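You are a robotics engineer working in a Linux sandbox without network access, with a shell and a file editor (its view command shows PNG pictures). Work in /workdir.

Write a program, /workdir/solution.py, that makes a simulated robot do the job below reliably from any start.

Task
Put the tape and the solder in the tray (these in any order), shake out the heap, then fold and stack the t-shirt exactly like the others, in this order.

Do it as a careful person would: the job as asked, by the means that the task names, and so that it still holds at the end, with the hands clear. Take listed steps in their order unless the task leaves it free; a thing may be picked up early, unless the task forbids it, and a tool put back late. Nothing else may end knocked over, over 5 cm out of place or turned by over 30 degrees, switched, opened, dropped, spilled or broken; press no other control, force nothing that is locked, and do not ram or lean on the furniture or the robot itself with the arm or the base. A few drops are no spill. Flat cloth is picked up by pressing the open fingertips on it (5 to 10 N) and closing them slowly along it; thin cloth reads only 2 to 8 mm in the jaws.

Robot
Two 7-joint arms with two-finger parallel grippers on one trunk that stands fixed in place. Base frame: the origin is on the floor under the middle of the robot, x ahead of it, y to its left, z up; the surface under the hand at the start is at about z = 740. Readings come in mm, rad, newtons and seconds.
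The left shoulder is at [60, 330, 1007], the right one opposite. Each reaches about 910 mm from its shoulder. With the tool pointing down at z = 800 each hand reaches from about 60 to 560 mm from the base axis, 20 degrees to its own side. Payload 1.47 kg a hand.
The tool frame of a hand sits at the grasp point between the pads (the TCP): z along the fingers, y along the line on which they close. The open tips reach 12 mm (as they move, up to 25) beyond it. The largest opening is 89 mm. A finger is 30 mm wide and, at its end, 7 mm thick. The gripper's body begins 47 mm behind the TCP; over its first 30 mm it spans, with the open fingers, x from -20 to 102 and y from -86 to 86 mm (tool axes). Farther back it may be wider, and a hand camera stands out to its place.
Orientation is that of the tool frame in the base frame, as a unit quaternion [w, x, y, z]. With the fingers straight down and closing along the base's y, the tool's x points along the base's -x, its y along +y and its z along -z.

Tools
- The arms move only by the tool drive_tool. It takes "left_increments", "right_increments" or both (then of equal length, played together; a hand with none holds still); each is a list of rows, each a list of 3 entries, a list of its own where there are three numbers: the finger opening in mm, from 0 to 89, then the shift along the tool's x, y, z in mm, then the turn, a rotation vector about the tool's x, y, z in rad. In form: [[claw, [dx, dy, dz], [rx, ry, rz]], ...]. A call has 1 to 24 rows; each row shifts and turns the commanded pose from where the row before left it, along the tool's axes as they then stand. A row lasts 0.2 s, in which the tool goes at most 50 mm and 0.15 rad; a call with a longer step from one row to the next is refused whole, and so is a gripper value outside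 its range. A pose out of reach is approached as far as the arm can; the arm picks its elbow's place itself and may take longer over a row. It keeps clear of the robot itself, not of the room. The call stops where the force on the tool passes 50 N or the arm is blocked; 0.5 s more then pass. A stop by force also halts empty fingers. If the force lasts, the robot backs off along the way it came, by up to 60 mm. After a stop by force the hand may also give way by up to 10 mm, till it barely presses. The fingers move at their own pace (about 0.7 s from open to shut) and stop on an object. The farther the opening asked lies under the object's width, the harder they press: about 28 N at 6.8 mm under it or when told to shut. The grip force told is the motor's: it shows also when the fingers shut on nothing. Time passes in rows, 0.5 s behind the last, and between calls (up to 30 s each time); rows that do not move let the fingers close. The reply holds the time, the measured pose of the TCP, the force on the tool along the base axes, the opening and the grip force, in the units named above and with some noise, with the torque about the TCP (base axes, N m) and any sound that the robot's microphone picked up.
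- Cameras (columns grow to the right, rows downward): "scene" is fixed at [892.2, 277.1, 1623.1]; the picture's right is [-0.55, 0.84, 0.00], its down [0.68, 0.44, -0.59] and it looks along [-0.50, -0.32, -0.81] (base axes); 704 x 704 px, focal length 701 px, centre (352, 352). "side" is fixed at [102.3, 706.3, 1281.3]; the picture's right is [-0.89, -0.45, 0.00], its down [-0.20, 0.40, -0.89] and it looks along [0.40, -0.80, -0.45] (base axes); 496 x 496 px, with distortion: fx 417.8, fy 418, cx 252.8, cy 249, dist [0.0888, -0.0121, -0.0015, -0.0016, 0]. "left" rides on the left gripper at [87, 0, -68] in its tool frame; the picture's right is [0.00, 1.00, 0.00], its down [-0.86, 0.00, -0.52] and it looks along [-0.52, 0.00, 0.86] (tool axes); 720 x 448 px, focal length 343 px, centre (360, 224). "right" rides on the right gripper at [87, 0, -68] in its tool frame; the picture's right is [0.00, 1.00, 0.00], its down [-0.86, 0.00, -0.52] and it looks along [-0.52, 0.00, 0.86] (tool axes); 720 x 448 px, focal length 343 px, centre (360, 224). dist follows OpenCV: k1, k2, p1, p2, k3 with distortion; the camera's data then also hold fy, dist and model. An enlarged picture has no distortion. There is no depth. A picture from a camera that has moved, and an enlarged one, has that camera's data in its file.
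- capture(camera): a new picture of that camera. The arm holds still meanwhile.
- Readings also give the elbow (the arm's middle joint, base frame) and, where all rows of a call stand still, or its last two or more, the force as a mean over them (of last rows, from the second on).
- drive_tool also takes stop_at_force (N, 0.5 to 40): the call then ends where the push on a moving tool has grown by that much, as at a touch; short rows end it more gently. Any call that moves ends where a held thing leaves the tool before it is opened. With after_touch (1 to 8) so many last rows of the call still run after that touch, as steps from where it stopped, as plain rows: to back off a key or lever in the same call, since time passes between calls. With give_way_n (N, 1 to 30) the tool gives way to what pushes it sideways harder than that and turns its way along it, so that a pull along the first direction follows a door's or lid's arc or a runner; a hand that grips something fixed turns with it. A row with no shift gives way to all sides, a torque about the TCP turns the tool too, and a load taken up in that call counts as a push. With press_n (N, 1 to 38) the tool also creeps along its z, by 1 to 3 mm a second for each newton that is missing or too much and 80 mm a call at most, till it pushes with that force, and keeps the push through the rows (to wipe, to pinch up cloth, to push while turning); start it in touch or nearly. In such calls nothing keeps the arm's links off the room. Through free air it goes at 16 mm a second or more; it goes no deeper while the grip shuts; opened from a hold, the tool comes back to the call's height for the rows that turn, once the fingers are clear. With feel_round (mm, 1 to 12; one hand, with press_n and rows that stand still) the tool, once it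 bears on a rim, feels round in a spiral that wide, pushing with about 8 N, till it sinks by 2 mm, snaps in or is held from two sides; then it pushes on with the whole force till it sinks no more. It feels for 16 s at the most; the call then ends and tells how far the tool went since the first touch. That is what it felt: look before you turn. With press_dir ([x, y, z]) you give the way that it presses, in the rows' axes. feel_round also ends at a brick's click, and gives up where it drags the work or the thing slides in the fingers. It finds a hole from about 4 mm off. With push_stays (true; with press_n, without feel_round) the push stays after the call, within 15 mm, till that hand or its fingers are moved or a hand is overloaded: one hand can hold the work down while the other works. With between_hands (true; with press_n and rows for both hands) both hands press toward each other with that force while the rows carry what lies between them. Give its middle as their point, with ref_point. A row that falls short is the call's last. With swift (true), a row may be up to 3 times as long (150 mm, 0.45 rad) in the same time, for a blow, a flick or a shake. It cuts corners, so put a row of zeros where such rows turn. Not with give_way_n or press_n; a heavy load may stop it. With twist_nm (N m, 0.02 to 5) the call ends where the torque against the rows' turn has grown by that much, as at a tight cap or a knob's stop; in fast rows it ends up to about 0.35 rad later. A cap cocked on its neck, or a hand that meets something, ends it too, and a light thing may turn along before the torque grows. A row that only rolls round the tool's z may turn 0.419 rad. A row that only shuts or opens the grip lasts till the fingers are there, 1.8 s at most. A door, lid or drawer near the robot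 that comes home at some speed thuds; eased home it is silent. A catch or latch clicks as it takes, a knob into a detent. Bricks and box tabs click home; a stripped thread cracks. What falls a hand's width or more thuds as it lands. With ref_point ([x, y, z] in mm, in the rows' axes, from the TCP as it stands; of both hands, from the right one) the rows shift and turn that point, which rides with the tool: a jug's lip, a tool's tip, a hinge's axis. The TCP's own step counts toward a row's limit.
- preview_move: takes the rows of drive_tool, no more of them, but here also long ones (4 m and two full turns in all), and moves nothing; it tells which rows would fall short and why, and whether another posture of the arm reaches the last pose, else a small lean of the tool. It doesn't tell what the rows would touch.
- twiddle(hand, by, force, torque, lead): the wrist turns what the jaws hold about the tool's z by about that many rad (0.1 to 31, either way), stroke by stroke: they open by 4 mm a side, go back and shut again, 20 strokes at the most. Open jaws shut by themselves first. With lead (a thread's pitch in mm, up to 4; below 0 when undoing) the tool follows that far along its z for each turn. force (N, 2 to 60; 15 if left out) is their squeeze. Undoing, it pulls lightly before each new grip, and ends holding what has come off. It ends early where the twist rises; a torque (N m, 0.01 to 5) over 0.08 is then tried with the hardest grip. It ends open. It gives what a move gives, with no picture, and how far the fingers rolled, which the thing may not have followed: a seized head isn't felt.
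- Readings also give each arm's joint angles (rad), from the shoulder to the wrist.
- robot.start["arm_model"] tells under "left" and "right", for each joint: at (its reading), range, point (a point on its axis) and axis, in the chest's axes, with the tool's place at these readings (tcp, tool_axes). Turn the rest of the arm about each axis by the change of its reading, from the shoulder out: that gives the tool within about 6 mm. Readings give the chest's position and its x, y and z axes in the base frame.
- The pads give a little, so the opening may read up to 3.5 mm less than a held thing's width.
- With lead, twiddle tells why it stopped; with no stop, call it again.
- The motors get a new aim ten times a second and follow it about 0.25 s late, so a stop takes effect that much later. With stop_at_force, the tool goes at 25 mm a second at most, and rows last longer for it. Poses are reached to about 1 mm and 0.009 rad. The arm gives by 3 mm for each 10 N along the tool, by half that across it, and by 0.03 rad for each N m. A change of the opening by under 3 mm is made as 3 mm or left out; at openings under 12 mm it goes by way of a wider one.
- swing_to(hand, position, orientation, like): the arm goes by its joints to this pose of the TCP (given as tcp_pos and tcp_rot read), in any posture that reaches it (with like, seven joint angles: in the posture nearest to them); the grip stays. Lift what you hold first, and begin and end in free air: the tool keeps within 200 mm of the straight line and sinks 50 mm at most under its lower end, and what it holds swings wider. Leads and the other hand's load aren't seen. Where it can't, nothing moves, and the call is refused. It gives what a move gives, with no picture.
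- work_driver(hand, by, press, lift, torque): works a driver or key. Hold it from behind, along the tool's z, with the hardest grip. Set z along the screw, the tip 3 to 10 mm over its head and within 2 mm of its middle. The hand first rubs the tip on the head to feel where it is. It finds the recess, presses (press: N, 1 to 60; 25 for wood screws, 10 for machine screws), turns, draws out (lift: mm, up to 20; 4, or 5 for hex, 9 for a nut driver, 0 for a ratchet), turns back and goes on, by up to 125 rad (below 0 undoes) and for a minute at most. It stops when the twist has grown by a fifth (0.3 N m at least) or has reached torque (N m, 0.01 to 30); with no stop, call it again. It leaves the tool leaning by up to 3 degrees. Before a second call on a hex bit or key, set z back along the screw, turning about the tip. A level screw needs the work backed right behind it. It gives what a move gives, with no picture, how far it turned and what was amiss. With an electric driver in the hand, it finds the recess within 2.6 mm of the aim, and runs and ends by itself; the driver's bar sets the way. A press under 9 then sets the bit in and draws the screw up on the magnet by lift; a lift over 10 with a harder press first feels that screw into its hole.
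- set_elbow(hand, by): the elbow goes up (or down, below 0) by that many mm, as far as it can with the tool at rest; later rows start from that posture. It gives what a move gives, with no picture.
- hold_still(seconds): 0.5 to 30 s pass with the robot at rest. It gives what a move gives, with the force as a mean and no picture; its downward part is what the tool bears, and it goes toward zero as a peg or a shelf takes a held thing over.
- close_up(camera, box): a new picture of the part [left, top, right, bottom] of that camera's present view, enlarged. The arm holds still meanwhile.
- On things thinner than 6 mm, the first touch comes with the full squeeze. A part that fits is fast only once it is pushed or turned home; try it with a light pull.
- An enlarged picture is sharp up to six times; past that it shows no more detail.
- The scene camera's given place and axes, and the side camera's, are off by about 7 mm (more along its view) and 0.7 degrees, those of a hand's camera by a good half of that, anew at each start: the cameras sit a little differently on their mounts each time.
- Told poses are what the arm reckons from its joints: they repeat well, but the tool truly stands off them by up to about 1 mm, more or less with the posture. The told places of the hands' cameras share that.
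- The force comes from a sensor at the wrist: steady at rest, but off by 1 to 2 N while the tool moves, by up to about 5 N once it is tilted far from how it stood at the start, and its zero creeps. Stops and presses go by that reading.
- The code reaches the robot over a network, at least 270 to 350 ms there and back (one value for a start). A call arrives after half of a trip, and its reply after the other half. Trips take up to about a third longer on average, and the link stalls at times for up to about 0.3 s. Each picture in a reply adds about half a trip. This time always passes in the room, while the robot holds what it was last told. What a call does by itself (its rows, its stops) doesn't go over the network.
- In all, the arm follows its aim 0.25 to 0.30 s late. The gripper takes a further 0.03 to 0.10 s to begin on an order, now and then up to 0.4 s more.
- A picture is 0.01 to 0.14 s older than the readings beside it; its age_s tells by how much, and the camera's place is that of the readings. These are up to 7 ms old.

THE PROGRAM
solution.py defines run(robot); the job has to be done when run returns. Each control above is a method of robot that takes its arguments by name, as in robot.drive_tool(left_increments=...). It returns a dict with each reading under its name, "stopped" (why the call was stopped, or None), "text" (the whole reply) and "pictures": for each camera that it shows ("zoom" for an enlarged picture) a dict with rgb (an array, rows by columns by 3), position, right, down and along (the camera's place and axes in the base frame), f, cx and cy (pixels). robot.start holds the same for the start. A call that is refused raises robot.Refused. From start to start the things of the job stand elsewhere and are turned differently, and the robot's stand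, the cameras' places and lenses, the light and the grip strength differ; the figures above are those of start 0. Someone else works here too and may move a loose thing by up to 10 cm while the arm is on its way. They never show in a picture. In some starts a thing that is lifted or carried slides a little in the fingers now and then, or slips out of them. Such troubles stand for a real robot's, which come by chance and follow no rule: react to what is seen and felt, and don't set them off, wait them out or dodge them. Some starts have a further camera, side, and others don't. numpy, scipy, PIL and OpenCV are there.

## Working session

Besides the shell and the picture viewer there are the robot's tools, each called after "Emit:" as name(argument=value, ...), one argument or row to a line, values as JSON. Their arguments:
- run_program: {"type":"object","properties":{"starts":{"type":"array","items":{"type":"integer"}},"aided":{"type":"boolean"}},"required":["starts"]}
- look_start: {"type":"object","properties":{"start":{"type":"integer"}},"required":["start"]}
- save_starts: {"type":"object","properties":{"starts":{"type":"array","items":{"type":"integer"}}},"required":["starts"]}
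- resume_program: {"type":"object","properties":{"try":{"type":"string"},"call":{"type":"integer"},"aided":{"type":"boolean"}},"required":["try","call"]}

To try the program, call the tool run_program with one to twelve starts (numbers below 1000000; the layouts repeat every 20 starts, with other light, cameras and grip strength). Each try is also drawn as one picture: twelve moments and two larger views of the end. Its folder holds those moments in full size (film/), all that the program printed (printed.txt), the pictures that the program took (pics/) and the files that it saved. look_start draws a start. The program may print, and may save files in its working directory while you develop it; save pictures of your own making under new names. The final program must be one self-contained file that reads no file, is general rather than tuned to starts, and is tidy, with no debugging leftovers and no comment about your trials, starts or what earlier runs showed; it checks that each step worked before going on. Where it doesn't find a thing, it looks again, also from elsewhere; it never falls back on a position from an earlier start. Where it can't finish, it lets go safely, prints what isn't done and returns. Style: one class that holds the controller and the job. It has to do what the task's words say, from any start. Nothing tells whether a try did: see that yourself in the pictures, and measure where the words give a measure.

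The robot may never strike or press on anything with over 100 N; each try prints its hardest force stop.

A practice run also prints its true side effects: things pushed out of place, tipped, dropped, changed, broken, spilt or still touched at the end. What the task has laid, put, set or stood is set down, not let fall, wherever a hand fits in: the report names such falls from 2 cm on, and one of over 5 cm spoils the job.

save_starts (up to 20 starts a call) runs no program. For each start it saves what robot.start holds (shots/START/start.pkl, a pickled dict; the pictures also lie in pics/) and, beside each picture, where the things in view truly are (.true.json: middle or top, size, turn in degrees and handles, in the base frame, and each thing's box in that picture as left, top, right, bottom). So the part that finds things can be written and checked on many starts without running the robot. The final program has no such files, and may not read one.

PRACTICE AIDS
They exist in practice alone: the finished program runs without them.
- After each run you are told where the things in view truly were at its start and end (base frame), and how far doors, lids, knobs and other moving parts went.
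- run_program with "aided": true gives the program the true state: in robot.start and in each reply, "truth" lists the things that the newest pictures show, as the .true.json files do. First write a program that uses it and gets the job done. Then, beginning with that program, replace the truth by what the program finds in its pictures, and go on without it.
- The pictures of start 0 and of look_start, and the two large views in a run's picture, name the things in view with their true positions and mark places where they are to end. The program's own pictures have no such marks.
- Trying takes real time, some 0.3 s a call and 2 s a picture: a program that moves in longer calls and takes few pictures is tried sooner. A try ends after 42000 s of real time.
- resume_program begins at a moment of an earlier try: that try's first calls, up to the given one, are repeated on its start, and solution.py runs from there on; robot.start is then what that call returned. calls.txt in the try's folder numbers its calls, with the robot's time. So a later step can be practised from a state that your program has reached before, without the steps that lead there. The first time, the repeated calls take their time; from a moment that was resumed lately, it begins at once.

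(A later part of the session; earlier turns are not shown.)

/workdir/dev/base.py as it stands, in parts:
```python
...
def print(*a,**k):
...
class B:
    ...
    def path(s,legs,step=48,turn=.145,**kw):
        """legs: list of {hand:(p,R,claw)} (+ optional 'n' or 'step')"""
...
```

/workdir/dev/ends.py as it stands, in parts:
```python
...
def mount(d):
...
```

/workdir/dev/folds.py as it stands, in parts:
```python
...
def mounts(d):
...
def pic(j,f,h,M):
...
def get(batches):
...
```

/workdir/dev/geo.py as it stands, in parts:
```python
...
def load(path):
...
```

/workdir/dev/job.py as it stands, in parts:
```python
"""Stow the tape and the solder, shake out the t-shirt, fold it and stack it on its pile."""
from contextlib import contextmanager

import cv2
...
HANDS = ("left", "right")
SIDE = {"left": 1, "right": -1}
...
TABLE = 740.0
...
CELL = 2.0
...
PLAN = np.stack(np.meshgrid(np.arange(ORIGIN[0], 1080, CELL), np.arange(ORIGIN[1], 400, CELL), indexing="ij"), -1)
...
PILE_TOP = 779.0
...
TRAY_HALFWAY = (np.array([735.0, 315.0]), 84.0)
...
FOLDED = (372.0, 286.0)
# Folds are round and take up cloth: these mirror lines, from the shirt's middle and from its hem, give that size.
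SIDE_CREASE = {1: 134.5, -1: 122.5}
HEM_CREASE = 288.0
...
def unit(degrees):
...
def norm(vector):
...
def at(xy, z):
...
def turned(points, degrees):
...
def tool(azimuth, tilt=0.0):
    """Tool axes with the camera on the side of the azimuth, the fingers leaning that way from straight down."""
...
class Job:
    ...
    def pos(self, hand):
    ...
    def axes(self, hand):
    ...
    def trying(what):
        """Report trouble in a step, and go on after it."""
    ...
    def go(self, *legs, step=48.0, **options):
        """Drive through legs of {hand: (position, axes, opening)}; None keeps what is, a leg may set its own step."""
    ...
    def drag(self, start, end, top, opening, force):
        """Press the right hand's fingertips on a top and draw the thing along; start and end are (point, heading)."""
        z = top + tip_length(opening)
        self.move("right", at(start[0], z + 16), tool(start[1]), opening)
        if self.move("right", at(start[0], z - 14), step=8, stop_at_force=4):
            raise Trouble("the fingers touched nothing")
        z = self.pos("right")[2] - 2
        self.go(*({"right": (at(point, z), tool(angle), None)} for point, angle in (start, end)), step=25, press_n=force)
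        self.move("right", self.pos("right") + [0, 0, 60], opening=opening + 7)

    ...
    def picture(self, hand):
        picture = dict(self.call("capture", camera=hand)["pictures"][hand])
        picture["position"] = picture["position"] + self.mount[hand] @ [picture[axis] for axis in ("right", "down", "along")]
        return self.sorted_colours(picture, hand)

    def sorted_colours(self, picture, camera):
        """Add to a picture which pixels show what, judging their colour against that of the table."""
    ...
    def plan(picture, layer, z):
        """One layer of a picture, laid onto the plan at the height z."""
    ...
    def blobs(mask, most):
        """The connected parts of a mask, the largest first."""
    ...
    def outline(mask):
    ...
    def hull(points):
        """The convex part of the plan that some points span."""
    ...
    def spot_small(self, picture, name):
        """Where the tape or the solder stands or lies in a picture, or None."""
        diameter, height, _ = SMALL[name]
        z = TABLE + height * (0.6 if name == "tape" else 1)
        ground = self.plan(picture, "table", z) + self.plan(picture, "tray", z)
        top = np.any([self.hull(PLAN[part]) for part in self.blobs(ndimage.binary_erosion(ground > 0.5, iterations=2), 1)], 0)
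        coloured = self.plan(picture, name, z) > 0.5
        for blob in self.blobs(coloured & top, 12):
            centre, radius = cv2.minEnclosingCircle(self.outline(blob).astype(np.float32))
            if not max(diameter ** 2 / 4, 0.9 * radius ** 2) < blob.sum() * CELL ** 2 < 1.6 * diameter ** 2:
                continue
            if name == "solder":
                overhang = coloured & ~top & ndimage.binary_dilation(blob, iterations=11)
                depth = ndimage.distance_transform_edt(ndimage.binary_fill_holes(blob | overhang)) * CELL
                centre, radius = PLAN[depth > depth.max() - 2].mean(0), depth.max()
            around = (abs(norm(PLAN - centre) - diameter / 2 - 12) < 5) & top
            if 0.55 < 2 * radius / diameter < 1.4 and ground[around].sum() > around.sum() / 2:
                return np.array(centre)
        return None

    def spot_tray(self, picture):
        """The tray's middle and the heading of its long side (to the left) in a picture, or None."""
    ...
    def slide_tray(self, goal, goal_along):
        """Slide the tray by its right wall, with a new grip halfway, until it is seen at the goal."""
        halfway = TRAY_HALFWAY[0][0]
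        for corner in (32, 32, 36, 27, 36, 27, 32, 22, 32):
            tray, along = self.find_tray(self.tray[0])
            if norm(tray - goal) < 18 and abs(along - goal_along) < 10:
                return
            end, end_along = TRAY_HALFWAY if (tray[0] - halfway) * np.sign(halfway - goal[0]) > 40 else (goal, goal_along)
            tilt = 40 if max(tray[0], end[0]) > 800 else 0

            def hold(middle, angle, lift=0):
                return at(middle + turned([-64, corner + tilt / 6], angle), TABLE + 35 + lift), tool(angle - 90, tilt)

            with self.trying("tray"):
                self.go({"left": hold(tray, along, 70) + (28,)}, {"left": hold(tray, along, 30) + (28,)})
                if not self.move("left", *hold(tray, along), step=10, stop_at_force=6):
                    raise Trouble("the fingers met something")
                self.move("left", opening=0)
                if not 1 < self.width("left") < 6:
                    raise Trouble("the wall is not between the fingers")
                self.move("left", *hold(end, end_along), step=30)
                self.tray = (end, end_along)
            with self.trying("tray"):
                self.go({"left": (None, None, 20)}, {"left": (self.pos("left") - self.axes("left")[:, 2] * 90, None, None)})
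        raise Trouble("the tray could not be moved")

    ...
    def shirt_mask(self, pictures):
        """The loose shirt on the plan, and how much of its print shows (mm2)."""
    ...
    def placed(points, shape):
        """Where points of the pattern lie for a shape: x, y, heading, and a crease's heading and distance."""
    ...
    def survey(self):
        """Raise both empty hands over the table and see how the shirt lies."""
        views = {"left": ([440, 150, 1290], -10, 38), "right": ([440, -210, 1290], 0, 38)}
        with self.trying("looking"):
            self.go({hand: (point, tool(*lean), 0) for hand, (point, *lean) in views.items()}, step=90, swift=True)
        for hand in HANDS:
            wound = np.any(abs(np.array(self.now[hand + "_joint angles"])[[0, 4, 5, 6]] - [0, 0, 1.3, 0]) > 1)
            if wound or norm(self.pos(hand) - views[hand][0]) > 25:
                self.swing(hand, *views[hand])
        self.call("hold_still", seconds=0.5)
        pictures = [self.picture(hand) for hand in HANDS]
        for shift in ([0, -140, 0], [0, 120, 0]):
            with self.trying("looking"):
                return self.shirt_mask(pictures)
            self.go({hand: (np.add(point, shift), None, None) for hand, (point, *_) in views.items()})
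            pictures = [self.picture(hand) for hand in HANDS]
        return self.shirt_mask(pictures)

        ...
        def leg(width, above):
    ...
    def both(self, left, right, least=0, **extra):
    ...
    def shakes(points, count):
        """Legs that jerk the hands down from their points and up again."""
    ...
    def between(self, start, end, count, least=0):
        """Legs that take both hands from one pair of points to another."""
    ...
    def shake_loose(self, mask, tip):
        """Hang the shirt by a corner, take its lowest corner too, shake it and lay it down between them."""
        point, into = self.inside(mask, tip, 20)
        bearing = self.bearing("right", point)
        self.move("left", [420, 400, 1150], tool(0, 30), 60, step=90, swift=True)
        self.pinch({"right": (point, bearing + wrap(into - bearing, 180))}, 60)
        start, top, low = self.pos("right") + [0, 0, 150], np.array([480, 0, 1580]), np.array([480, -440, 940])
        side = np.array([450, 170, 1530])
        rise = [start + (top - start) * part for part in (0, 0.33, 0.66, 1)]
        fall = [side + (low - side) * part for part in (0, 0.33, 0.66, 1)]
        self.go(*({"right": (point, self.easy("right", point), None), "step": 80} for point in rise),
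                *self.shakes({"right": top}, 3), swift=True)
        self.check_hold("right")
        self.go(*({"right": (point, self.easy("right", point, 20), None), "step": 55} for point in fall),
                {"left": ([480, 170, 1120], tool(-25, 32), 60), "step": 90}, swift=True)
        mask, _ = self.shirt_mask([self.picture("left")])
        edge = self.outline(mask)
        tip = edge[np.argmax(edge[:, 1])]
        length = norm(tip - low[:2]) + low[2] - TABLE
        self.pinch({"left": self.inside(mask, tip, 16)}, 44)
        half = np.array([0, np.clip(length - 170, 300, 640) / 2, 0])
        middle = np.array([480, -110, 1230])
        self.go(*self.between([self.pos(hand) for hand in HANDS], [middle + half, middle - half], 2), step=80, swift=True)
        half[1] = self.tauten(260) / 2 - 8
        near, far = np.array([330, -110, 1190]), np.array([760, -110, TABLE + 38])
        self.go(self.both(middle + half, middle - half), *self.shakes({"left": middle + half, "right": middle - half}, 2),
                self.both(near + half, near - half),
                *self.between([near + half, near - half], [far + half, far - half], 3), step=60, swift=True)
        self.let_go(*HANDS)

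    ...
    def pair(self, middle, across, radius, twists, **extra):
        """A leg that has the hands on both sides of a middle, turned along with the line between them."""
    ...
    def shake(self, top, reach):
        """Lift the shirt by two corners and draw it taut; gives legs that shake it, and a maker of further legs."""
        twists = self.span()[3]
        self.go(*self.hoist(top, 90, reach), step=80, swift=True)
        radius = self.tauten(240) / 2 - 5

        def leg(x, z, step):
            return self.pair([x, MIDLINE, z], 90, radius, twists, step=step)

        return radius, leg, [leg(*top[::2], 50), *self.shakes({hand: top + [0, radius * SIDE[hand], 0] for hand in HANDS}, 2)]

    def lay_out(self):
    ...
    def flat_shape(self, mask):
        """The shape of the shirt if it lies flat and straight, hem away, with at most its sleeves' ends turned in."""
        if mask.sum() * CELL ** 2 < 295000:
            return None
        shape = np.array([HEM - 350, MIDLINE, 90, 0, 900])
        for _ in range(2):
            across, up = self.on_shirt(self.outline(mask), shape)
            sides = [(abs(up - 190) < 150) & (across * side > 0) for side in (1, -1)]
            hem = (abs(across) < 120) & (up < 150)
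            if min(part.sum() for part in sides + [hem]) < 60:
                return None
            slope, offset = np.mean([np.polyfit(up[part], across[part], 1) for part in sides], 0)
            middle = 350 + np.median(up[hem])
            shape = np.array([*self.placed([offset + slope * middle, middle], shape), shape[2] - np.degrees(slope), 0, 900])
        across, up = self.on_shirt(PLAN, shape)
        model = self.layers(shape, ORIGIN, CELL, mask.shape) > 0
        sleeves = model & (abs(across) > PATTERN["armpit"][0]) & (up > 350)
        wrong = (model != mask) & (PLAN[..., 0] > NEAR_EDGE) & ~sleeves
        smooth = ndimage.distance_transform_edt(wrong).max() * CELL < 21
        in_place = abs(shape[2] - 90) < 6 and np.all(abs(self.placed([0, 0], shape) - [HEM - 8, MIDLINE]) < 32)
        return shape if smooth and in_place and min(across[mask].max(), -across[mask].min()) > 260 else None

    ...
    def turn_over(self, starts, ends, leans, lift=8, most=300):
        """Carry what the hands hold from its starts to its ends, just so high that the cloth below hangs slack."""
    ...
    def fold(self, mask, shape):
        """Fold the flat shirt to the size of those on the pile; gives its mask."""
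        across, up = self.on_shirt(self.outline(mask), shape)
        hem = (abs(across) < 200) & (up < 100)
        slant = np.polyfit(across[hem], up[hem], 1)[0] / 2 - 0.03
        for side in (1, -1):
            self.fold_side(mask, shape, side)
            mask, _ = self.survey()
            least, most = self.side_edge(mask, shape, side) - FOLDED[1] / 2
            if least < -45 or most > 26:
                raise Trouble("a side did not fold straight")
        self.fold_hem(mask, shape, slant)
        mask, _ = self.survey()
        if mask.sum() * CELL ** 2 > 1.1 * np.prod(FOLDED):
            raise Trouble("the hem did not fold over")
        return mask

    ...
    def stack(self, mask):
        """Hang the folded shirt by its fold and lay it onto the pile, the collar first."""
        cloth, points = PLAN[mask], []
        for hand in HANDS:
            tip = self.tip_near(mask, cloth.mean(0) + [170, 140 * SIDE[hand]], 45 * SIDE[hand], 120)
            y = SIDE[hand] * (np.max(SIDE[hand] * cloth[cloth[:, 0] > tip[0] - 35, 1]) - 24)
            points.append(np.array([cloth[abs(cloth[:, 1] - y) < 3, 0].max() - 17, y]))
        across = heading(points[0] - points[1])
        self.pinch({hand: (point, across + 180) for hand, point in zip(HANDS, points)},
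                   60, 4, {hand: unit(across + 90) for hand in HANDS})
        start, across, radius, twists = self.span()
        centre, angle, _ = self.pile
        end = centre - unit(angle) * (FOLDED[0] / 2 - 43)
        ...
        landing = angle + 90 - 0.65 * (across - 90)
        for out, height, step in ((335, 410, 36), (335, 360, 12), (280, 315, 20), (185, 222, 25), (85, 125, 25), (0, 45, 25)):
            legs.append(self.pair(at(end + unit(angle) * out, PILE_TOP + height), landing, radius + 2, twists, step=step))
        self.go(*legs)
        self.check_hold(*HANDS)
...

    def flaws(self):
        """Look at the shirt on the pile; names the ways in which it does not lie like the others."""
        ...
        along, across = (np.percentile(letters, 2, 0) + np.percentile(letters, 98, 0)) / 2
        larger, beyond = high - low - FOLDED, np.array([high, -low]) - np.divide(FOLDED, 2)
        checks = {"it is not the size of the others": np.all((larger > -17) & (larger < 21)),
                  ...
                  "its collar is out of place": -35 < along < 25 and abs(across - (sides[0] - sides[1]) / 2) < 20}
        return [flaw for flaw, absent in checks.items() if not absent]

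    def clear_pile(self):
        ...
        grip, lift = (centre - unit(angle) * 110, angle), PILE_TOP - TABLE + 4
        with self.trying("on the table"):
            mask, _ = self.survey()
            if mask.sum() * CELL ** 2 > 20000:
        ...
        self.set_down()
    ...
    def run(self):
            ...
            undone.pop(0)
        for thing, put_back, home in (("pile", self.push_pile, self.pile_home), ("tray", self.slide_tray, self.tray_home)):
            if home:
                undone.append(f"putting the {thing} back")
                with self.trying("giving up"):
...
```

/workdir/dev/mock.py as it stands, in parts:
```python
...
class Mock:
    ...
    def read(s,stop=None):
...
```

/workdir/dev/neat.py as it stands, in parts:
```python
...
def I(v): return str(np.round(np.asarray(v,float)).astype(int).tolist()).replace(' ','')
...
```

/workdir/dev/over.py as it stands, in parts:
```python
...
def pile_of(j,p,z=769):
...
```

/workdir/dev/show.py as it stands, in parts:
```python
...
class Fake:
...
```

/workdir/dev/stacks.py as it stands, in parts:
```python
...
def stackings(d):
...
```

View /workdir/view/f.png

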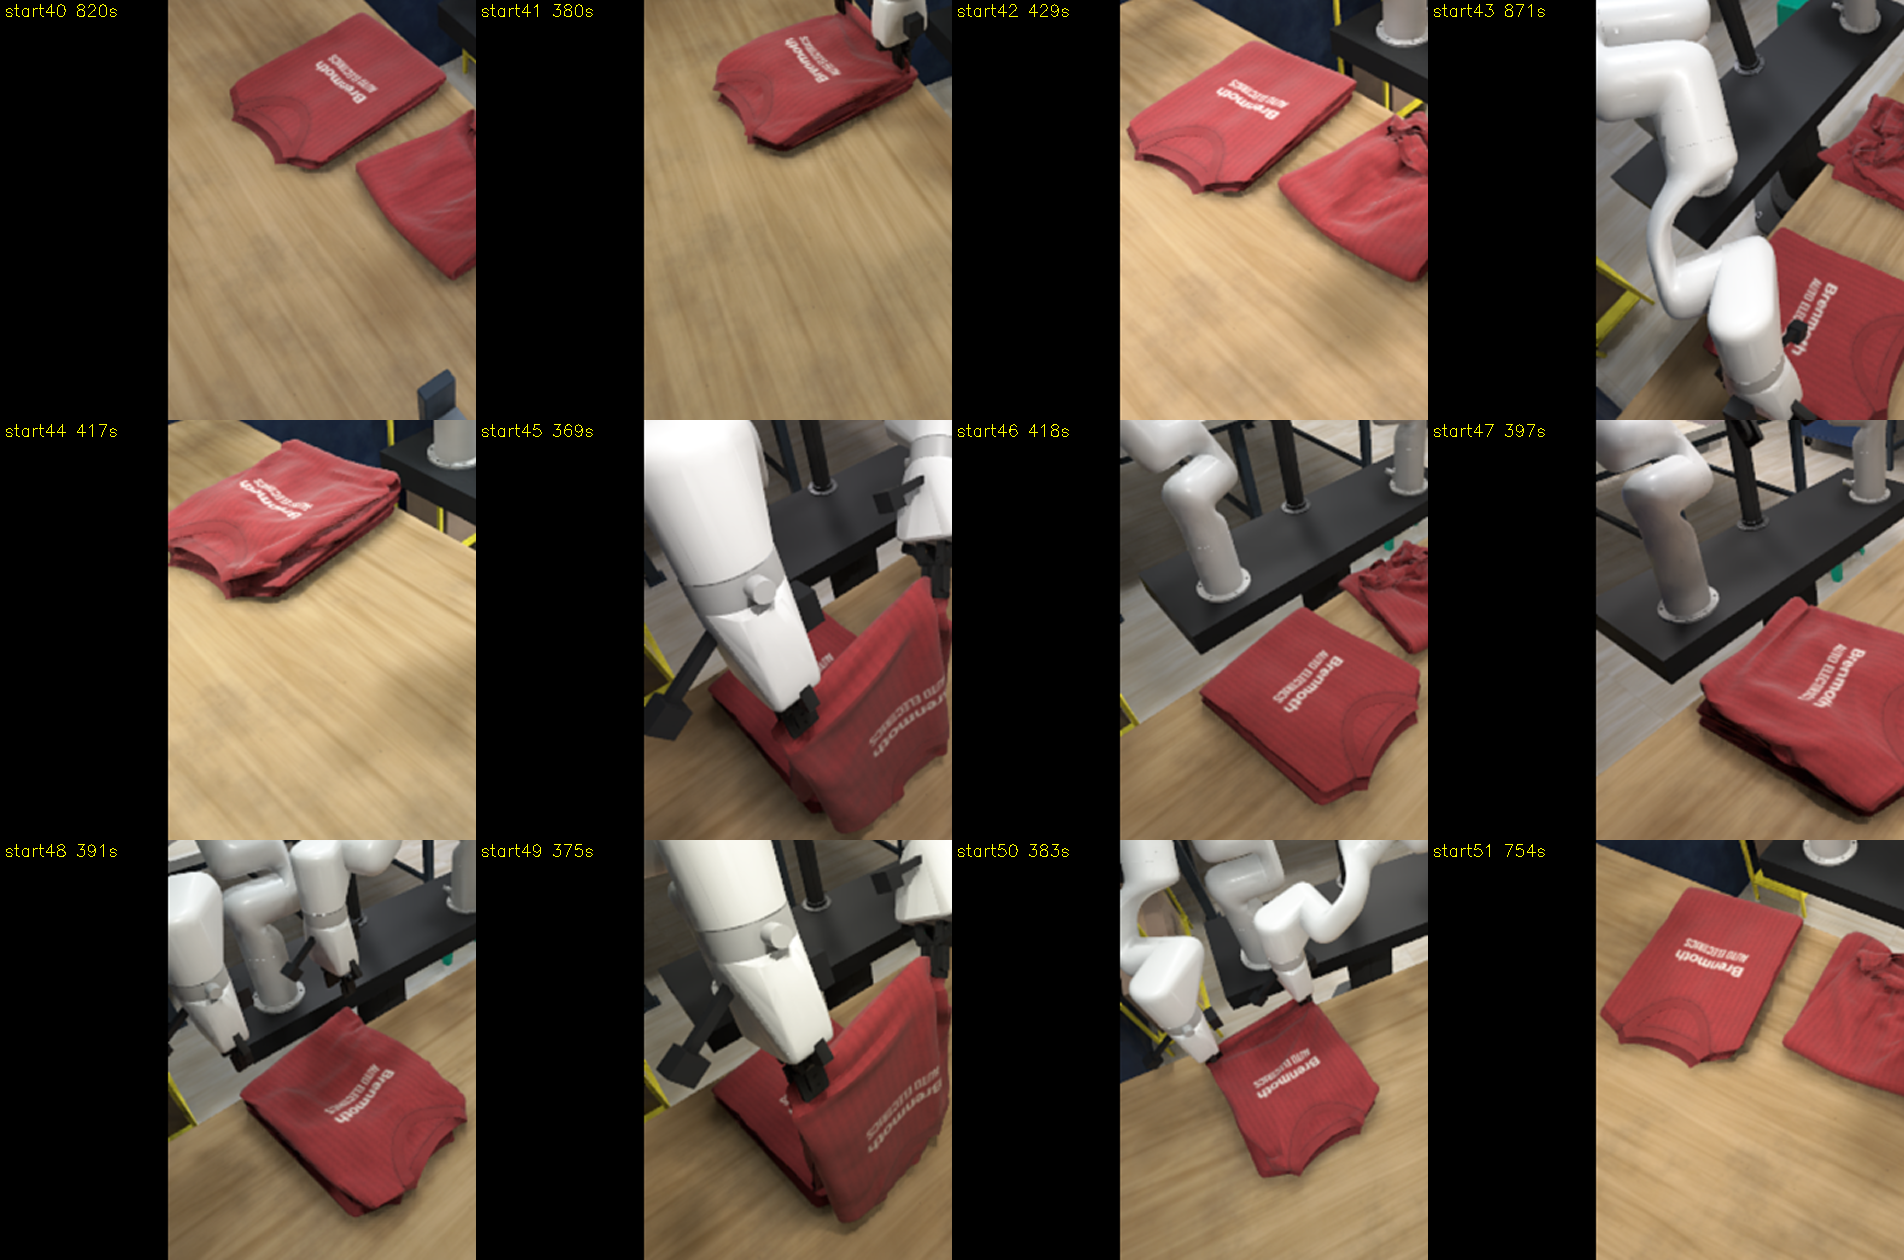

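```bash
cd /workdir; cat > dev/acc.py <<'EOF'
"""acc.py batch...: the program's own acceptance measures for every stacking"""
import sys; sys.path.insert(0,'/workdir/dev')
from folds import *
from stacks import stackings
def measures(j,picture,centre,angle,z):
    cloth, letters = (j.plan(picture, layer, z) > 0.5 for layer in ("cloth", "letters"))
    cloth&=norm(PLAN-centre)<290
    mask = ndimage.binary_fill_holes(j.blobs(ndimage.binary_opening(cloth, iterations=3), 1)[0])
    letters = turned(PLAN[letters & ndimage.binary_erosion(mask, iterations=12)] - centre, -angle)
    edge = turned(j.outline(mask) - centre, -angle); low, high = edge.min(0), edge.max(0)
    sides = [np.median(side * edge[(abs(edge[:, 0]) < 140) & (side * edge[:, 1] > 0), 1]) for side in (1, -1)]
    along, across = (np.percentile(letters, 2, 0) + np.percentile(letters, 98, 0)) / 2
    tilt=-np.degrees(np.polyfit(letters[:,1],letters[:,0],1)[0])
    return 'larger %s beyond %s stick %s along %.0f across %.0f tilt %.1f fill %.3f'%(I(high-low-FOLDED),I(np.array([high,-low])-np.divide(FOLDED,2)),I([high[1]-sides[0],-low[1]-sides[1]]),along,across-(sides[0]-sides[1])/2,tilt,mask.sum()*4/np.prod(high-low+2)),tilt
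for d in sorted(sum((glob.glob('runs/'+b+'*') for b in sys.argv[1:]),[])):
    M=mounts(d) if d>'runs/042' else {h:np.zeros(3) for h in HANDS}
    for i,pr in enumerate(stackings(d)):
        j=Job(Fake()); p0,p1=(pic(j,f,'right',M) for f in pr); got=pile_of(j,p0)
        if got is None: continue
        print(d[5:],i,measures(j,p1,*got[:2],795)[0],'| pile tilt %.1f'%measures(j,p0,*got[:2],779)[1])
EOF
python dev/acc.py 041 043
```

```text
041_start20 0 larger [1,-4] beyond [[-2,0],[2,-4]] stick [6,8] along -4 across -0 tilt -2.0 fill 0.887 | pile tilt -1.6
041_start21 0 larger [3,7] beyond [[-7,3],[11,4]] stick [11,6] along -14 across 0 tilt 2.0 fill 0.864 | pile tilt -1.3
041_start23 0 larger [-18,6] beyond [[-13,6],[-5,0]] stick [14,6] along -11 across -1 tilt -4.3 fill 0.883 | pile tilt -0.5
041_start27 0 larger [1,11] beyond [[-1,0],[2,11]] stick [5,8] along 0 across 4 tilt -1.3 fill 0.899 | pile tilt -0.4
041_start28 0 larger [-6,31] beyond [[-1,10],[-5,20]] stick [8,12] along -0 across -2 tilt -4.7 fill 0.870 | pile tilt -1.2
041_start28 1 larger [-25,-7] beyond [[-12,2],[-12,-10]] stick [9,4] along -20 across 2 tilt 0.4 fill 0.894 | pile tilt -2.3
041_start32 0 larger [-19,2] beyond [[-19,-1],[-1,3]] stick [8,11] along -17 across 2 tilt 0.3 fill 0.893 | pile tilt -1.4
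041_start33 0 larger [-7,1] beyond [[-5,-2],[-2,4]] stick [4,4] along -1 across 6 tilt -2.0 fill 0.913 | pile tilt 0.2
041_start34 0 larger [1,8] beyond [[-13,-3],[15,11]] stick [4,7] along -17 across -10 tilt -6.1 fill 0.886 | pile tilt -1.0
041_start36 0 larger [-3,6] beyond [[7,6],[-10,0]] stick [6,5] along 12 across 8 tilt 3.4 fill 0.913 | pile tilt -0.9
041_start39 0 larger [-3,5] beyond [[7,3],[-10,2]] stick [6,10] along 16 across 9 tilt 4.4 fill 0.882 | pile tilt -1.4
043_start40 0 larger [3,36] beyond [[2,22],[1,14]] stick [11,18] along 5 across 9 tilt 7.3 fill 0.845 | pile tilt -0.5
043_start40 1 larger [0,16] beyond [[6,4],[-6,12]] stick [6,11] along 13 across -6 tilt -2.4 fill 0.894 | pile tilt -0.3
043_start41 0 larger [-5,-2] beyond [[-3,-3],[-1,2]] stick [4,8] along 1 across -1 tilt 0.2 fill 0.911 | pile tilt -0.4
043_start42 0 larger [2,2] beyond [[3,3],[-1,-1]] stick [10,6] along 9 across 2 tilt -0.4 fill 0.902 | pile tilt -0.3
043_start43 0 larger [-2,50] beyond [[6,20],[-8,30]] stick [9,18] along 15 across 22 tilt 4.3 fill 0.857 | pile tilt 0.4
043_start43 1 larger [3,9] beyond [[5,0],[-2,10]] stick [4,14] along 4 across 9 tilt 3.6 fill 0.885 | pile tilt 0.1
043_start44 0 larger [-3,5] beyond [[-3,0],[0,4]] stick [5,10] along 2 across -10 tilt -1.9 fill 0.892 | pile tilt -0.7
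043_start45 0 larger [2,16] beyond [[4,3],[-3,13]] stick [10,7] along 3 across 9 tilt 2.8 fill 0.885 | pile tilt -0.8
043_start46 0 larger [9,0] beyond [[6,2],[3,-2]] stick [5,7] along 8 across 3 tilt 2.6 fill 0.892 | pile tilt -1.3
043_start47 0 larger [4,17] beyond [[8,6],[-4,11]] stick [6,9] along 4 across 4 tilt 3.4 fill 0.884 | pile tilt 0.5
043_start48 0 larger [5,5] beyond [[7,8],[-2,-3]] stick [9,3] along 15 across 2 tilt 2.8 fill 0.902 | pile tilt -1.3
043_start49 0 larger [7,1] beyond [[6,-7],[1,8]] stick [3,7] along 5 across -6 tilt 0.9 fill 0.906 | pile tilt -1.7
043_start50 0 larger [-1,4] beyond [[-2,6],[2,-1]] stick [5,6] along 5 across -7 tilt 3.9 fill 0.884 | pile tilt 0.2
043_start51 0 larger [12,20] beyond [[17,7],[-5,13]] stick [5,11] along 26 across 16 tilt 4.6 fill 0.871 | pile tilt -0.7
043_start51 1 larger [-2,8] beyond [[4,0],[-7,8]] stick [3,8] along 14 across -2 tilt -1.0 fill 0.909 | pile tilt -0.5
```

```bash
cd /workdir; python - <<'EOF'
s=open('dev/job.py').read()
def rep(a,b):
    global s
    assert s.count(a)==1,(s.count(a),a)
    s=s.replace(a,b)
rep("[0] / 2 - 0.03\n","[0] / 2 - 0.018\n")
rep("-1: 122.5}","-1: 120.5}")
i=s.index("        larger, beyond = high"); k=s.index("        return [flaw for flaw")
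s=s[:i]+'''        slant = np.polyfit(letters[:, 1], letters[:, 0], 1)[0]
        # The limits are tighter than those of a neat fold, to leave room for errors of measurement.
        checks = {"it is not the size of the others": np.all(abs(high - low - FOLDED) < 17.5),
                  "its edges are not over theirs": np.all(abs(np.array([high, -low]) - np.divide(FOLDED, 2) + 3) < 17),
                  "something sticks out": max(high[1] - sides[0], -low[1] - sides[1]) < 12.5,
                  "it is not square": abs(slant) < 0.1 and mask.sum() * CELL ** 2 > 0.865 * np.prod(high - low + CELL),
                  "its collar is out of place": abs(along) < 24 and abs(across - (sides[0] - sides[1]) / 2) < 15}
'''+s[k:]
open('dev/job.py','w').write(s)
EOF
awk 'length>120{print FILENAME": "FNR": "length}' dev/job.py; sed -n '/def flaws/,/def clear_pile/p' dev/job.py
```

```text
dev/job.py: 205: 121
dev/job.py: 229: 125
dev/job.py: 280: 126
dev/job.py: 399: 122
dev/job.py: 415: 124
dev/job.py: 598: 121
dev/job.py: 725: 122
dev/job.py: 728: 122
dev/job.py: 771: 122
dev/job.py: 793: 126
dev/job.py: 836: 124
dev/job.py: 926: 121
dev/job.py: 1007: 126
dev/job.py: 1008: 122
dev/job.py: 1087: 123
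    def flaws(self):
        """Look at the shirt on the pile; names the ways in which it does not lie like the others."""
        centre, angle, _ = self.pile
        self.go({"left": ([440, 150, 1150], tool(-10, 30), None)},
                {"right": (at(centre - [45, 0], 1210), tool(0, 32), 89)}, step=90, swift=True)
        picture = self.picture("right")
        cloth, letters = (self.plan(picture, layer, PILE_TOP + 16) > 0.5 for layer in ("cloth", "letters"))
        mask = ndimage.binary_fill_holes(self.blobs(ndimage.binary_opening(cloth, iterations=3), 1)[0])
        letters = turned(PLAN[letters & ndimage.binary_erosion(mask, iterations=12)] - centre, -angle)
        if len(letters) < 300:
            return ["its front does not show"]
        edge = turned(self.outline(mask) - centre, -angle)
        low, high = edge.min(0), edge.max(0)
        sides = [np.median(side * edge[(abs(edge[:, 0]) < 140) & (side * edge[:, 1] > 0), 1]) for side in (1, -1)]
        along, across = (np.percentile(letters, 2, 0) + np.percentile(letters, 98, 0)) / 2
        slant = np.polyfit(letters[:, 1], letters[:, 0], 1)[0]
        # The limits are tighter than those of a neat fold, to leave room for errors of measurement.
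        checks = {"it is not the size of the others": np.all(abs(high - low - FOLDED) < 17.5),
                  "its edges are not over theirs": np.all(abs(np.array([high, -low]) - np.divide(FOLDED, 2) + 3) < 17),
                  "something sticks out": max(high[1] - sides[0], -low[1] - sides[1]) < 12.5,
                  "it is not square": abs(slant) < 0.1 and mask.sum() * CELL ** 2 > 0.865 * np.prod(high - low + CELL),
                  "its collar is out of place": abs(along) < 24 and abs(across - (sides[0] - sides[1]) / 2) < 15}
        return [flaw for flaw, absent in checks.items() if not absent]

    def clear_pile(self):
```

```bash
cd /workdir; python - <<'EOF'
s=open('dev/job.py').read()
def rep(a,b):
    global s
    assert s.count(a)==1,(s.count(a),a)
    s=s.replace(a,b)
rep("from contextlib import contextmanager\n","from contextlib import contextmanager, suppress\n")
rep('''            with self.trying("looking"):
                return self.shirt_mask(pictures)
''','''            with suppress(Trouble):
                return self.shirt_mask(pictures)
''')
rep('''        with self.trying("on the table"):
''','''        with suppress(Trouble):
''')
rep('''        self.go(*({"right": (at(point, z), tool(angle), None)} for point, angle in (start, end)), step=25, press_n=force)
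''','''        legs = [{"right": (at(point, z), tool(angle), None)} for point, angle in (start, end)]
        self.go(*legs, step=25, press_n=force)
''')
rep('''        picture["position"] = picture["position"] + self.mount[hand] @ [picture[axis] for axis in ("right", "down", "along")]
''','''        axes = [picture[axis] for axis in ("right", "down", "along")]
        picture["position"] = picture["position"] + self.mount[hand] @ axes
''')
rep('''        top = np.any([self.hull(PLAN[part]) for part in self.blobs(ndimage.binary_erosion(ground > 0.5, iterations=2), 1)], 0)
''','''        solid = ndimage.binary_erosion(ground > 0.5, iterations=2)
        top = np.any([self.hull(PLAN[part]) for part in self.blobs(solid, 1)], 0)
''')
rep('''            end, end_along = TRAY_HALFWAY if (tray[0] - halfway) * np.sign(halfway - goal[0]) > 40 else (goal, goal_along)
''','''            regrip = (tray[0] - halfway) * np.sign(halfway - goal[0]) > 40
            end, end_along = TRAY_HALFWAY if regrip else (goal, goal_along)
''')
rep('''                self.go({"left": (None, None, 20)}, {"left": (self.pos("left") - self.axes("left")[:, 2] * 90, None, None)})
''','''                back = self.pos("left") - self.axes("left")[:, 2] * 90
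                self.go({"left": (None, None, 20)}, {"left": (back, None, None)})
''')
rep('''        self.go(*self.between([self.pos(hand) for hand in HANDS], [middle + half, middle - half], 2), step=80, swift=True)
''','''        self.go(*self.between([self.pos(hand) for hand in HANDS], [middle + half, middle - half], 2),
                step=80, swift=True)
''')
rep('''        self.go(self.both(middle + half, middle - half), *self.shakes({"left": middle + half, "right": middle - half}, 2),
''','''        self.go(self.both(middle + half, middle - half),
                *self.shakes({"left": middle + half, "right": middle - half}, 2),
''')
rep('''        return radius, leg, [leg(*top[::2], 50), *self.shakes({hand: top + [0, radius * SIDE[hand], 0] for hand in HANDS}, 2)]
''','''        corners = {hand: top + [0, radius * SIDE[hand], 0] for hand in HANDS}
        return radius, leg, [leg(*top[::2], 50), *self.shakes(corners, 2)]
''')
rep('''            shape = np.array([*self.placed([offset + slope * middle, middle], shape), shape[2] - np.degrees(slope), 0, 900])
''','''            centre = self.placed([offset + slope * middle, middle], shape)
            shape = np.array([*centre, shape[2] - np.degrees(slope), 0, 900])
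''')
rep('''        for out, height, step in ((335, 410, 36), (335, 360, 12), (280, 315, 20), (185, 222, 25), (85, 125, 25), (0, 45, 25)):
            legs.append(self.pair(at(end + unit(angle) * out, PILE_TOP + height), landing, radius + 2, twists, step=step))
''','''        descent = ((335, 410, 36), (335, 360, 12), (280, 315, 20), (185, 222, 25), (85, 125, 25), (0, 45, 25))
        for out, height, step in descent:
            middle = at(end + unit(angle) * out, PILE_TOP + height)
            legs.append(self.pair(middle, landing, radius + 2, twists, step=step))
''')
rep('''        for thing, put_back, home in (("pile", self.push_pile, self.pile_home), ("tray", self.slide_tray, self.tray_home)):
''','''        for thing, put_back, home in (("pile", self.push_pile, self.pile_home),
                                      ("tray", self.slide_tray, self.tray_home)):
''')
rep('''                  "its edges are not over theirs": np.all(abs(np.array([high, -low]) - np.divide(FOLDED, 2) + 3) < 17),
''','''                  "its edges are not over theirs": -20 < beyond.min() and beyond.max() < 14,
''')
rep('''        slant = np.polyfit(letters[:, 1], letters[:, 0], 1)[0]
''','''        slant = np.polyfit(letters[:, 1], letters[:, 0], 1)[0]
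        beyond = np.array([high, -low]) - np.divide(FOLDED, 2)
''')
open('dev/job.py','w').write(s)
EOF
awk 'length>120{print FNR": "$0}' dev/job.py
```

```text
603:         return at(point - unit(azimuth) * back, TABLE + lift + length * cosine + 15 * sine), tool(azimuth, tilt), opening
778:                 {hand: (at(point + [0, 170 * SIDE[hand]], 880), tool(0, 10), None) for hand, point in zip(HANDS, points)},
935:         self.turn_over({hand: self.pos(hand) for hand in HANDS}, ends, {hand: (shape[2] - 90, 10) for hand in HANDS}, 30)
```

```bash
cd /workdir; python - <<'EOF'
s=open('dev/job.py').read()
def rep(a,b):
    global s
    assert s.count(a)==1,(s.count(a),a)
    s=s.replace(a,b)
rep('''        return at(point - unit(azimuth) * back, TABLE + lift + length * cosine + 15 * sine), tool(azimuth, tilt), opening
''','''        height = TABLE + lift + length * cosine + 15 * sine
        return at(point - unit(azimuth) * back, height), tool(azimuth, tilt), opening
''')
rep('''                {hand: (at(point + [0, 170 * SIDE[hand]], 880), tool(0, 10), None) for hand, point in zip(HANDS, points)},
                step=100, swift=True)
''','''                {hand: (at(point + [0, 170 * SIDE[hand]], 880), tool(0, 10), None)
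                 for hand, point in zip(HANDS, points)}, step=100, swift=True)
''')
rep('''        self.turn_over({hand: self.pos(hand) for hand in HANDS}, ends, {hand: (shape[2] - 90, 10) for hand in HANDS}, 30)
''','''        starts, leans = {hand: self.pos(hand) for hand in HANDS}, {hand: (shape[2] - 90, 10) for hand in HANDS}
        self.turn_over(starts, ends, leans, 30)
''')
open('dev/job.py','w').write(s)
EOF
awk 'length>120{print FNR": "$0}' dev/job.py; diff dev/job_v10.py dev/job.py | head -150
cat > /tmp/t.py <<'EOF'
import sys; sys.path.insert(0,'/workdir/dev')
from folds import *
from stacks import stackings
# offline check of flaws(), flat_shape and spot_small on saved pictures
for d in sorted(glob.glob('runs/043*')):
    M=mounts(d)
    for i,pr in enumerate(stackings(d)):
        j=Job(Fake()); p0,p1=(pic(j,f,'right',M) for f in pr); j.pile=pile_of(j,p0)
        j.go=lambda *a,**k:True; j.picture=lambda h:p1
        print(d,i,j.flaws())
j=Job(Fake()); p=j.sorted_colours(load('runs/043_start41/pics/008_right.png'),'right'); print(j.spot_small(p,'tape'),j.spot_small(p,'solder'),j.spot_tray(p))
R=get(['043']); print(j.flat_shape(R[0]['masks'][0]),R[0]['shape'])
EOF
python /tmp/t.py
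```

```text
2c2
< from contextlib import contextmanager
---
> from contextlib import contextmanager, suppress
36c36
< SIDE_CREASE = {1: 134.5, -1: 122.5}
---
> SIDE_CREASE = {1: 134.5, -1: 120.5}
205c205,206
<         self.go(*({"right": (at(point, z), tool(angle), None)} for point, angle in (start, end)), step=25, press_n=force)
---
>         legs = [{"right": (at(point, z), tool(angle), None)} for point, angle in (start, end)]
>         self.go(*legs, step=25, press_n=force)
229c230,231
<         picture["position"] = picture["position"] + self.mount[hand] @ [picture[axis] for axis in ("right", "down", "along")]
---
>         axes = [picture[axis] for axis in ("right", "down", "along")]
>         picture["position"] = picture["position"] + self.mount[hand] @ axes
280c282,283
<         top = np.any([self.hull(PLAN[part]) for part in self.blobs(ndimage.binary_erosion(ground > 0.5, iterations=2), 1)], 0)
---
>         solid = ndimage.binary_erosion(ground > 0.5, iterations=2)
>         top = np.any([self.hull(PLAN[part]) for part in self.blobs(solid, 1)], 0)
399c402,403
<             end, end_along = TRAY_HALFWAY if (tray[0] - halfway) * np.sign(halfway - goal[0]) > 40 else (goal, goal_along)
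---
>             regrip = (tray[0] - halfway) * np.sign(halfway - goal[0]) > 40
>             end, end_along = TRAY_HALFWAY if regrip else (goal, goal_along)
415c419,420
<                 self.go({"left": (None, None, 20)}, {"left": (self.pos("left") - self.axes("left")[:, 2] * 90, None, None)})
---
>                 back = self.pos("left") - self.axes("left")[:, 2] * 90
>                 self.go({"left": (None, None, 20)}, {"left": (back, None, None)})
558c563
<             with self.trying("looking"):
---
>             with suppress(Trouble):
598c603,604
<         return at(point - unit(azimuth) * back, TABLE + lift + length * cosine + 15 * sine), tool(azimuth, tilt), opening
---
>         height = TABLE + lift + length * cosine + 15 * sine
>         return at(point - unit(azimuth) * back, height), tool(azimuth, tilt), opening
725c731,732
<         self.go(*self.between([self.pos(hand) for hand in HANDS], [middle + half, middle - half], 2), step=80, swift=True)
---
>         self.go(*self.between([self.pos(hand) for hand in HANDS], [middle + half, middle - half], 2),
>                 step=80, swift=True)
728c735,736
<         self.go(self.both(middle + half, middle - half), *self.shakes({"left": middle + half, "right": middle - half}, 2),
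---
>         self.go(self.both(middle + half, middle - half),
>                 *self.shakes({"left": middle + half, "right": middle - half}, 2),
771,772c779,780
<                 {hand: (at(point + [0, 170 * SIDE[hand]], 880), tool(0, 10), None) for hand, point in zip(HANDS, points)},
<                 step=100, swift=True)
---
>                 {hand: (at(point + [0, 170 * SIDE[hand]], 880), tool(0, 10), None)
>                  for hand, point in zip(HANDS, points)}, step=100, swift=True)
793c801,802
<         return radius, leg, [leg(*top[::2], 50), *self.shakes({hand: top + [0, radius * SIDE[hand], 0] for hand in HANDS}, 2)]
---
>         corners = {hand: top + [0, radius * SIDE[hand], 0] for hand in HANDS}
>         return radius, leg, [leg(*top[::2], 50), *self.shakes(corners, 2)]
836c845,846
<             shape = np.array([*self.placed([offset + slope * middle, middle], shape), shape[2] - np.degrees(slope), 0, 900])
---
>             centre = self.placed([offset + slope * middle, middle], shape)
>             shape = np.array([*centre, shape[2] - np.degrees(slope), 0, 900])
926c936,937
<         self.turn_over({hand: self.pos(hand) for hand in HANDS}, ends, {hand: (shape[2] - 90, 10) for hand in HANDS}, 30)
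---
>         starts, leans = {hand: self.pos(hand) for hand in HANDS}, {hand: (shape[2] - 90, 10) for hand in HANDS}
>         self.turn_over(starts, ends, leans, 30)
941c952
<         slant = np.polyfit(across[hem], up[hem], 1)[0] / 2 - 0.03
---
>         slant = np.polyfit(across[hem], up[hem], 1)[0] / 2 - 0.018
1007,1008c1018,1021
<         for out, height, step in ((335, 410, 36), (335, 360, 12), (280, 315, 20), (185, 222, 25), (85, 125, 25), (0, 45, 25)):
<             legs.append(self.pair(at(end + unit(angle) * out, PILE_TOP + height), landing, radius + 2, twists, step=step))
---
>         descent = ((335, 410, 36), (335, 360, 12), (280, 315, 20), (185, 222, 25), (85, 125, 25), (0, 45, 25))
>         for out, height, step in descent:
>             middle = at(end + unit(angle) * out, PILE_TOP + height)
>             legs.append(self.pair(middle, landing, radius + 2, twists, step=step))
1028,1032c1041,1048
<         larger, beyond = high - low - FOLDED, np.array([high, -low]) - np.divide(FOLDED, 2)
<         checks = {"it is not the size of the others": np.all((larger > -17) & (larger < 21)),
<                   "its edges are not over theirs": np.all((beyond > -21) & (beyond < 16)),
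<                   "something sticks out": max(high[1] - sides[0], -low[1] - sides[1]) < 14,
<                   "its collar is out of place": -35 < along < 25 and abs(across - (sides[0] - sides[1]) / 2) < 20}
---
>         slant = np.polyfit(letters[:, 1], letters[:, 0], 1)[0]
>         beyond = np.array([high, -low]) - np.divide(FOLDED, 2)
>         # The limits are tighter than those of a neat fold, to leave room for errors of measurement.
>         checks = {"it is not the size of the others": np.all(abs(high - low - FOLDED) < 17.5),
>                   "its edges are not over theirs": -20 < beyond.min() and beyond.max() < 14,
>                   "something sticks out": max(high[1] - sides[0], -low[1] - sides[1]) < 12.5,
>                   "it is not square": abs(slant) < 0.1 and mask.sum() * CELL ** 2 > 0.865 * np.prod(high - low + CELL),
>                   "its collar is out of place": abs(along) < 24 and abs(across - (sides[0] - sides[1]) / 2) < 15}
1039c1055
<         with self.trying("on the table"):
---
>         with suppress(Trouble):
1085c1101,1102
<         for thing, put_back, home in (("pile", self.push_pile, self.pile_home), ("tray", self.slide_tray, self.tray_home)):
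---
>         for thing, put_back, home in (("pile", self.push_pile, self.pile_home),
>                                       ("tray", self.slide_tray, self.tray_home)):
runs/043_start40 0 ['it is not the size of the others', 'its edges are not over theirs', 'something sticks out', 'it is not square']
runs/043_start40 1 []
runs/043_start41 0 []
runs/043_start42 0 []
runs/043_start43 0 ['it is not the size of the others', 'its edges are not over theirs', 'something sticks out', 'it is not square', 'its collar is out of place']
runs/043_start43 1 ['something sticks out']
runs/043_start44 0 []
runs/043_start45 0 []
runs/043_start46 0 []
runs/043_start47 0 []
runs/043_start48 0 []
runs/043_start49 0 []
runs/043_start50 0 []
runs/043_start51 0 ['it is not the size of the others', 'its edges are not over theirs', 'its collar is out of place']
runs/043_start51 1 []
[367.777771   -92.22222137] None (array([472.38110352, 108.94635773]), 64.88516235351562)
[554.10416094 -22.18829295  89.88107759   0.         900.        ] [554.10416094 -22.18829295  89.88107759   0.         900.        ]
```

```bash
cd /workdir; cp dev/job.py solution.py; cp dev/job.py dev/job_v11.py; python -c "import solution"
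```

```text
(no output)
```

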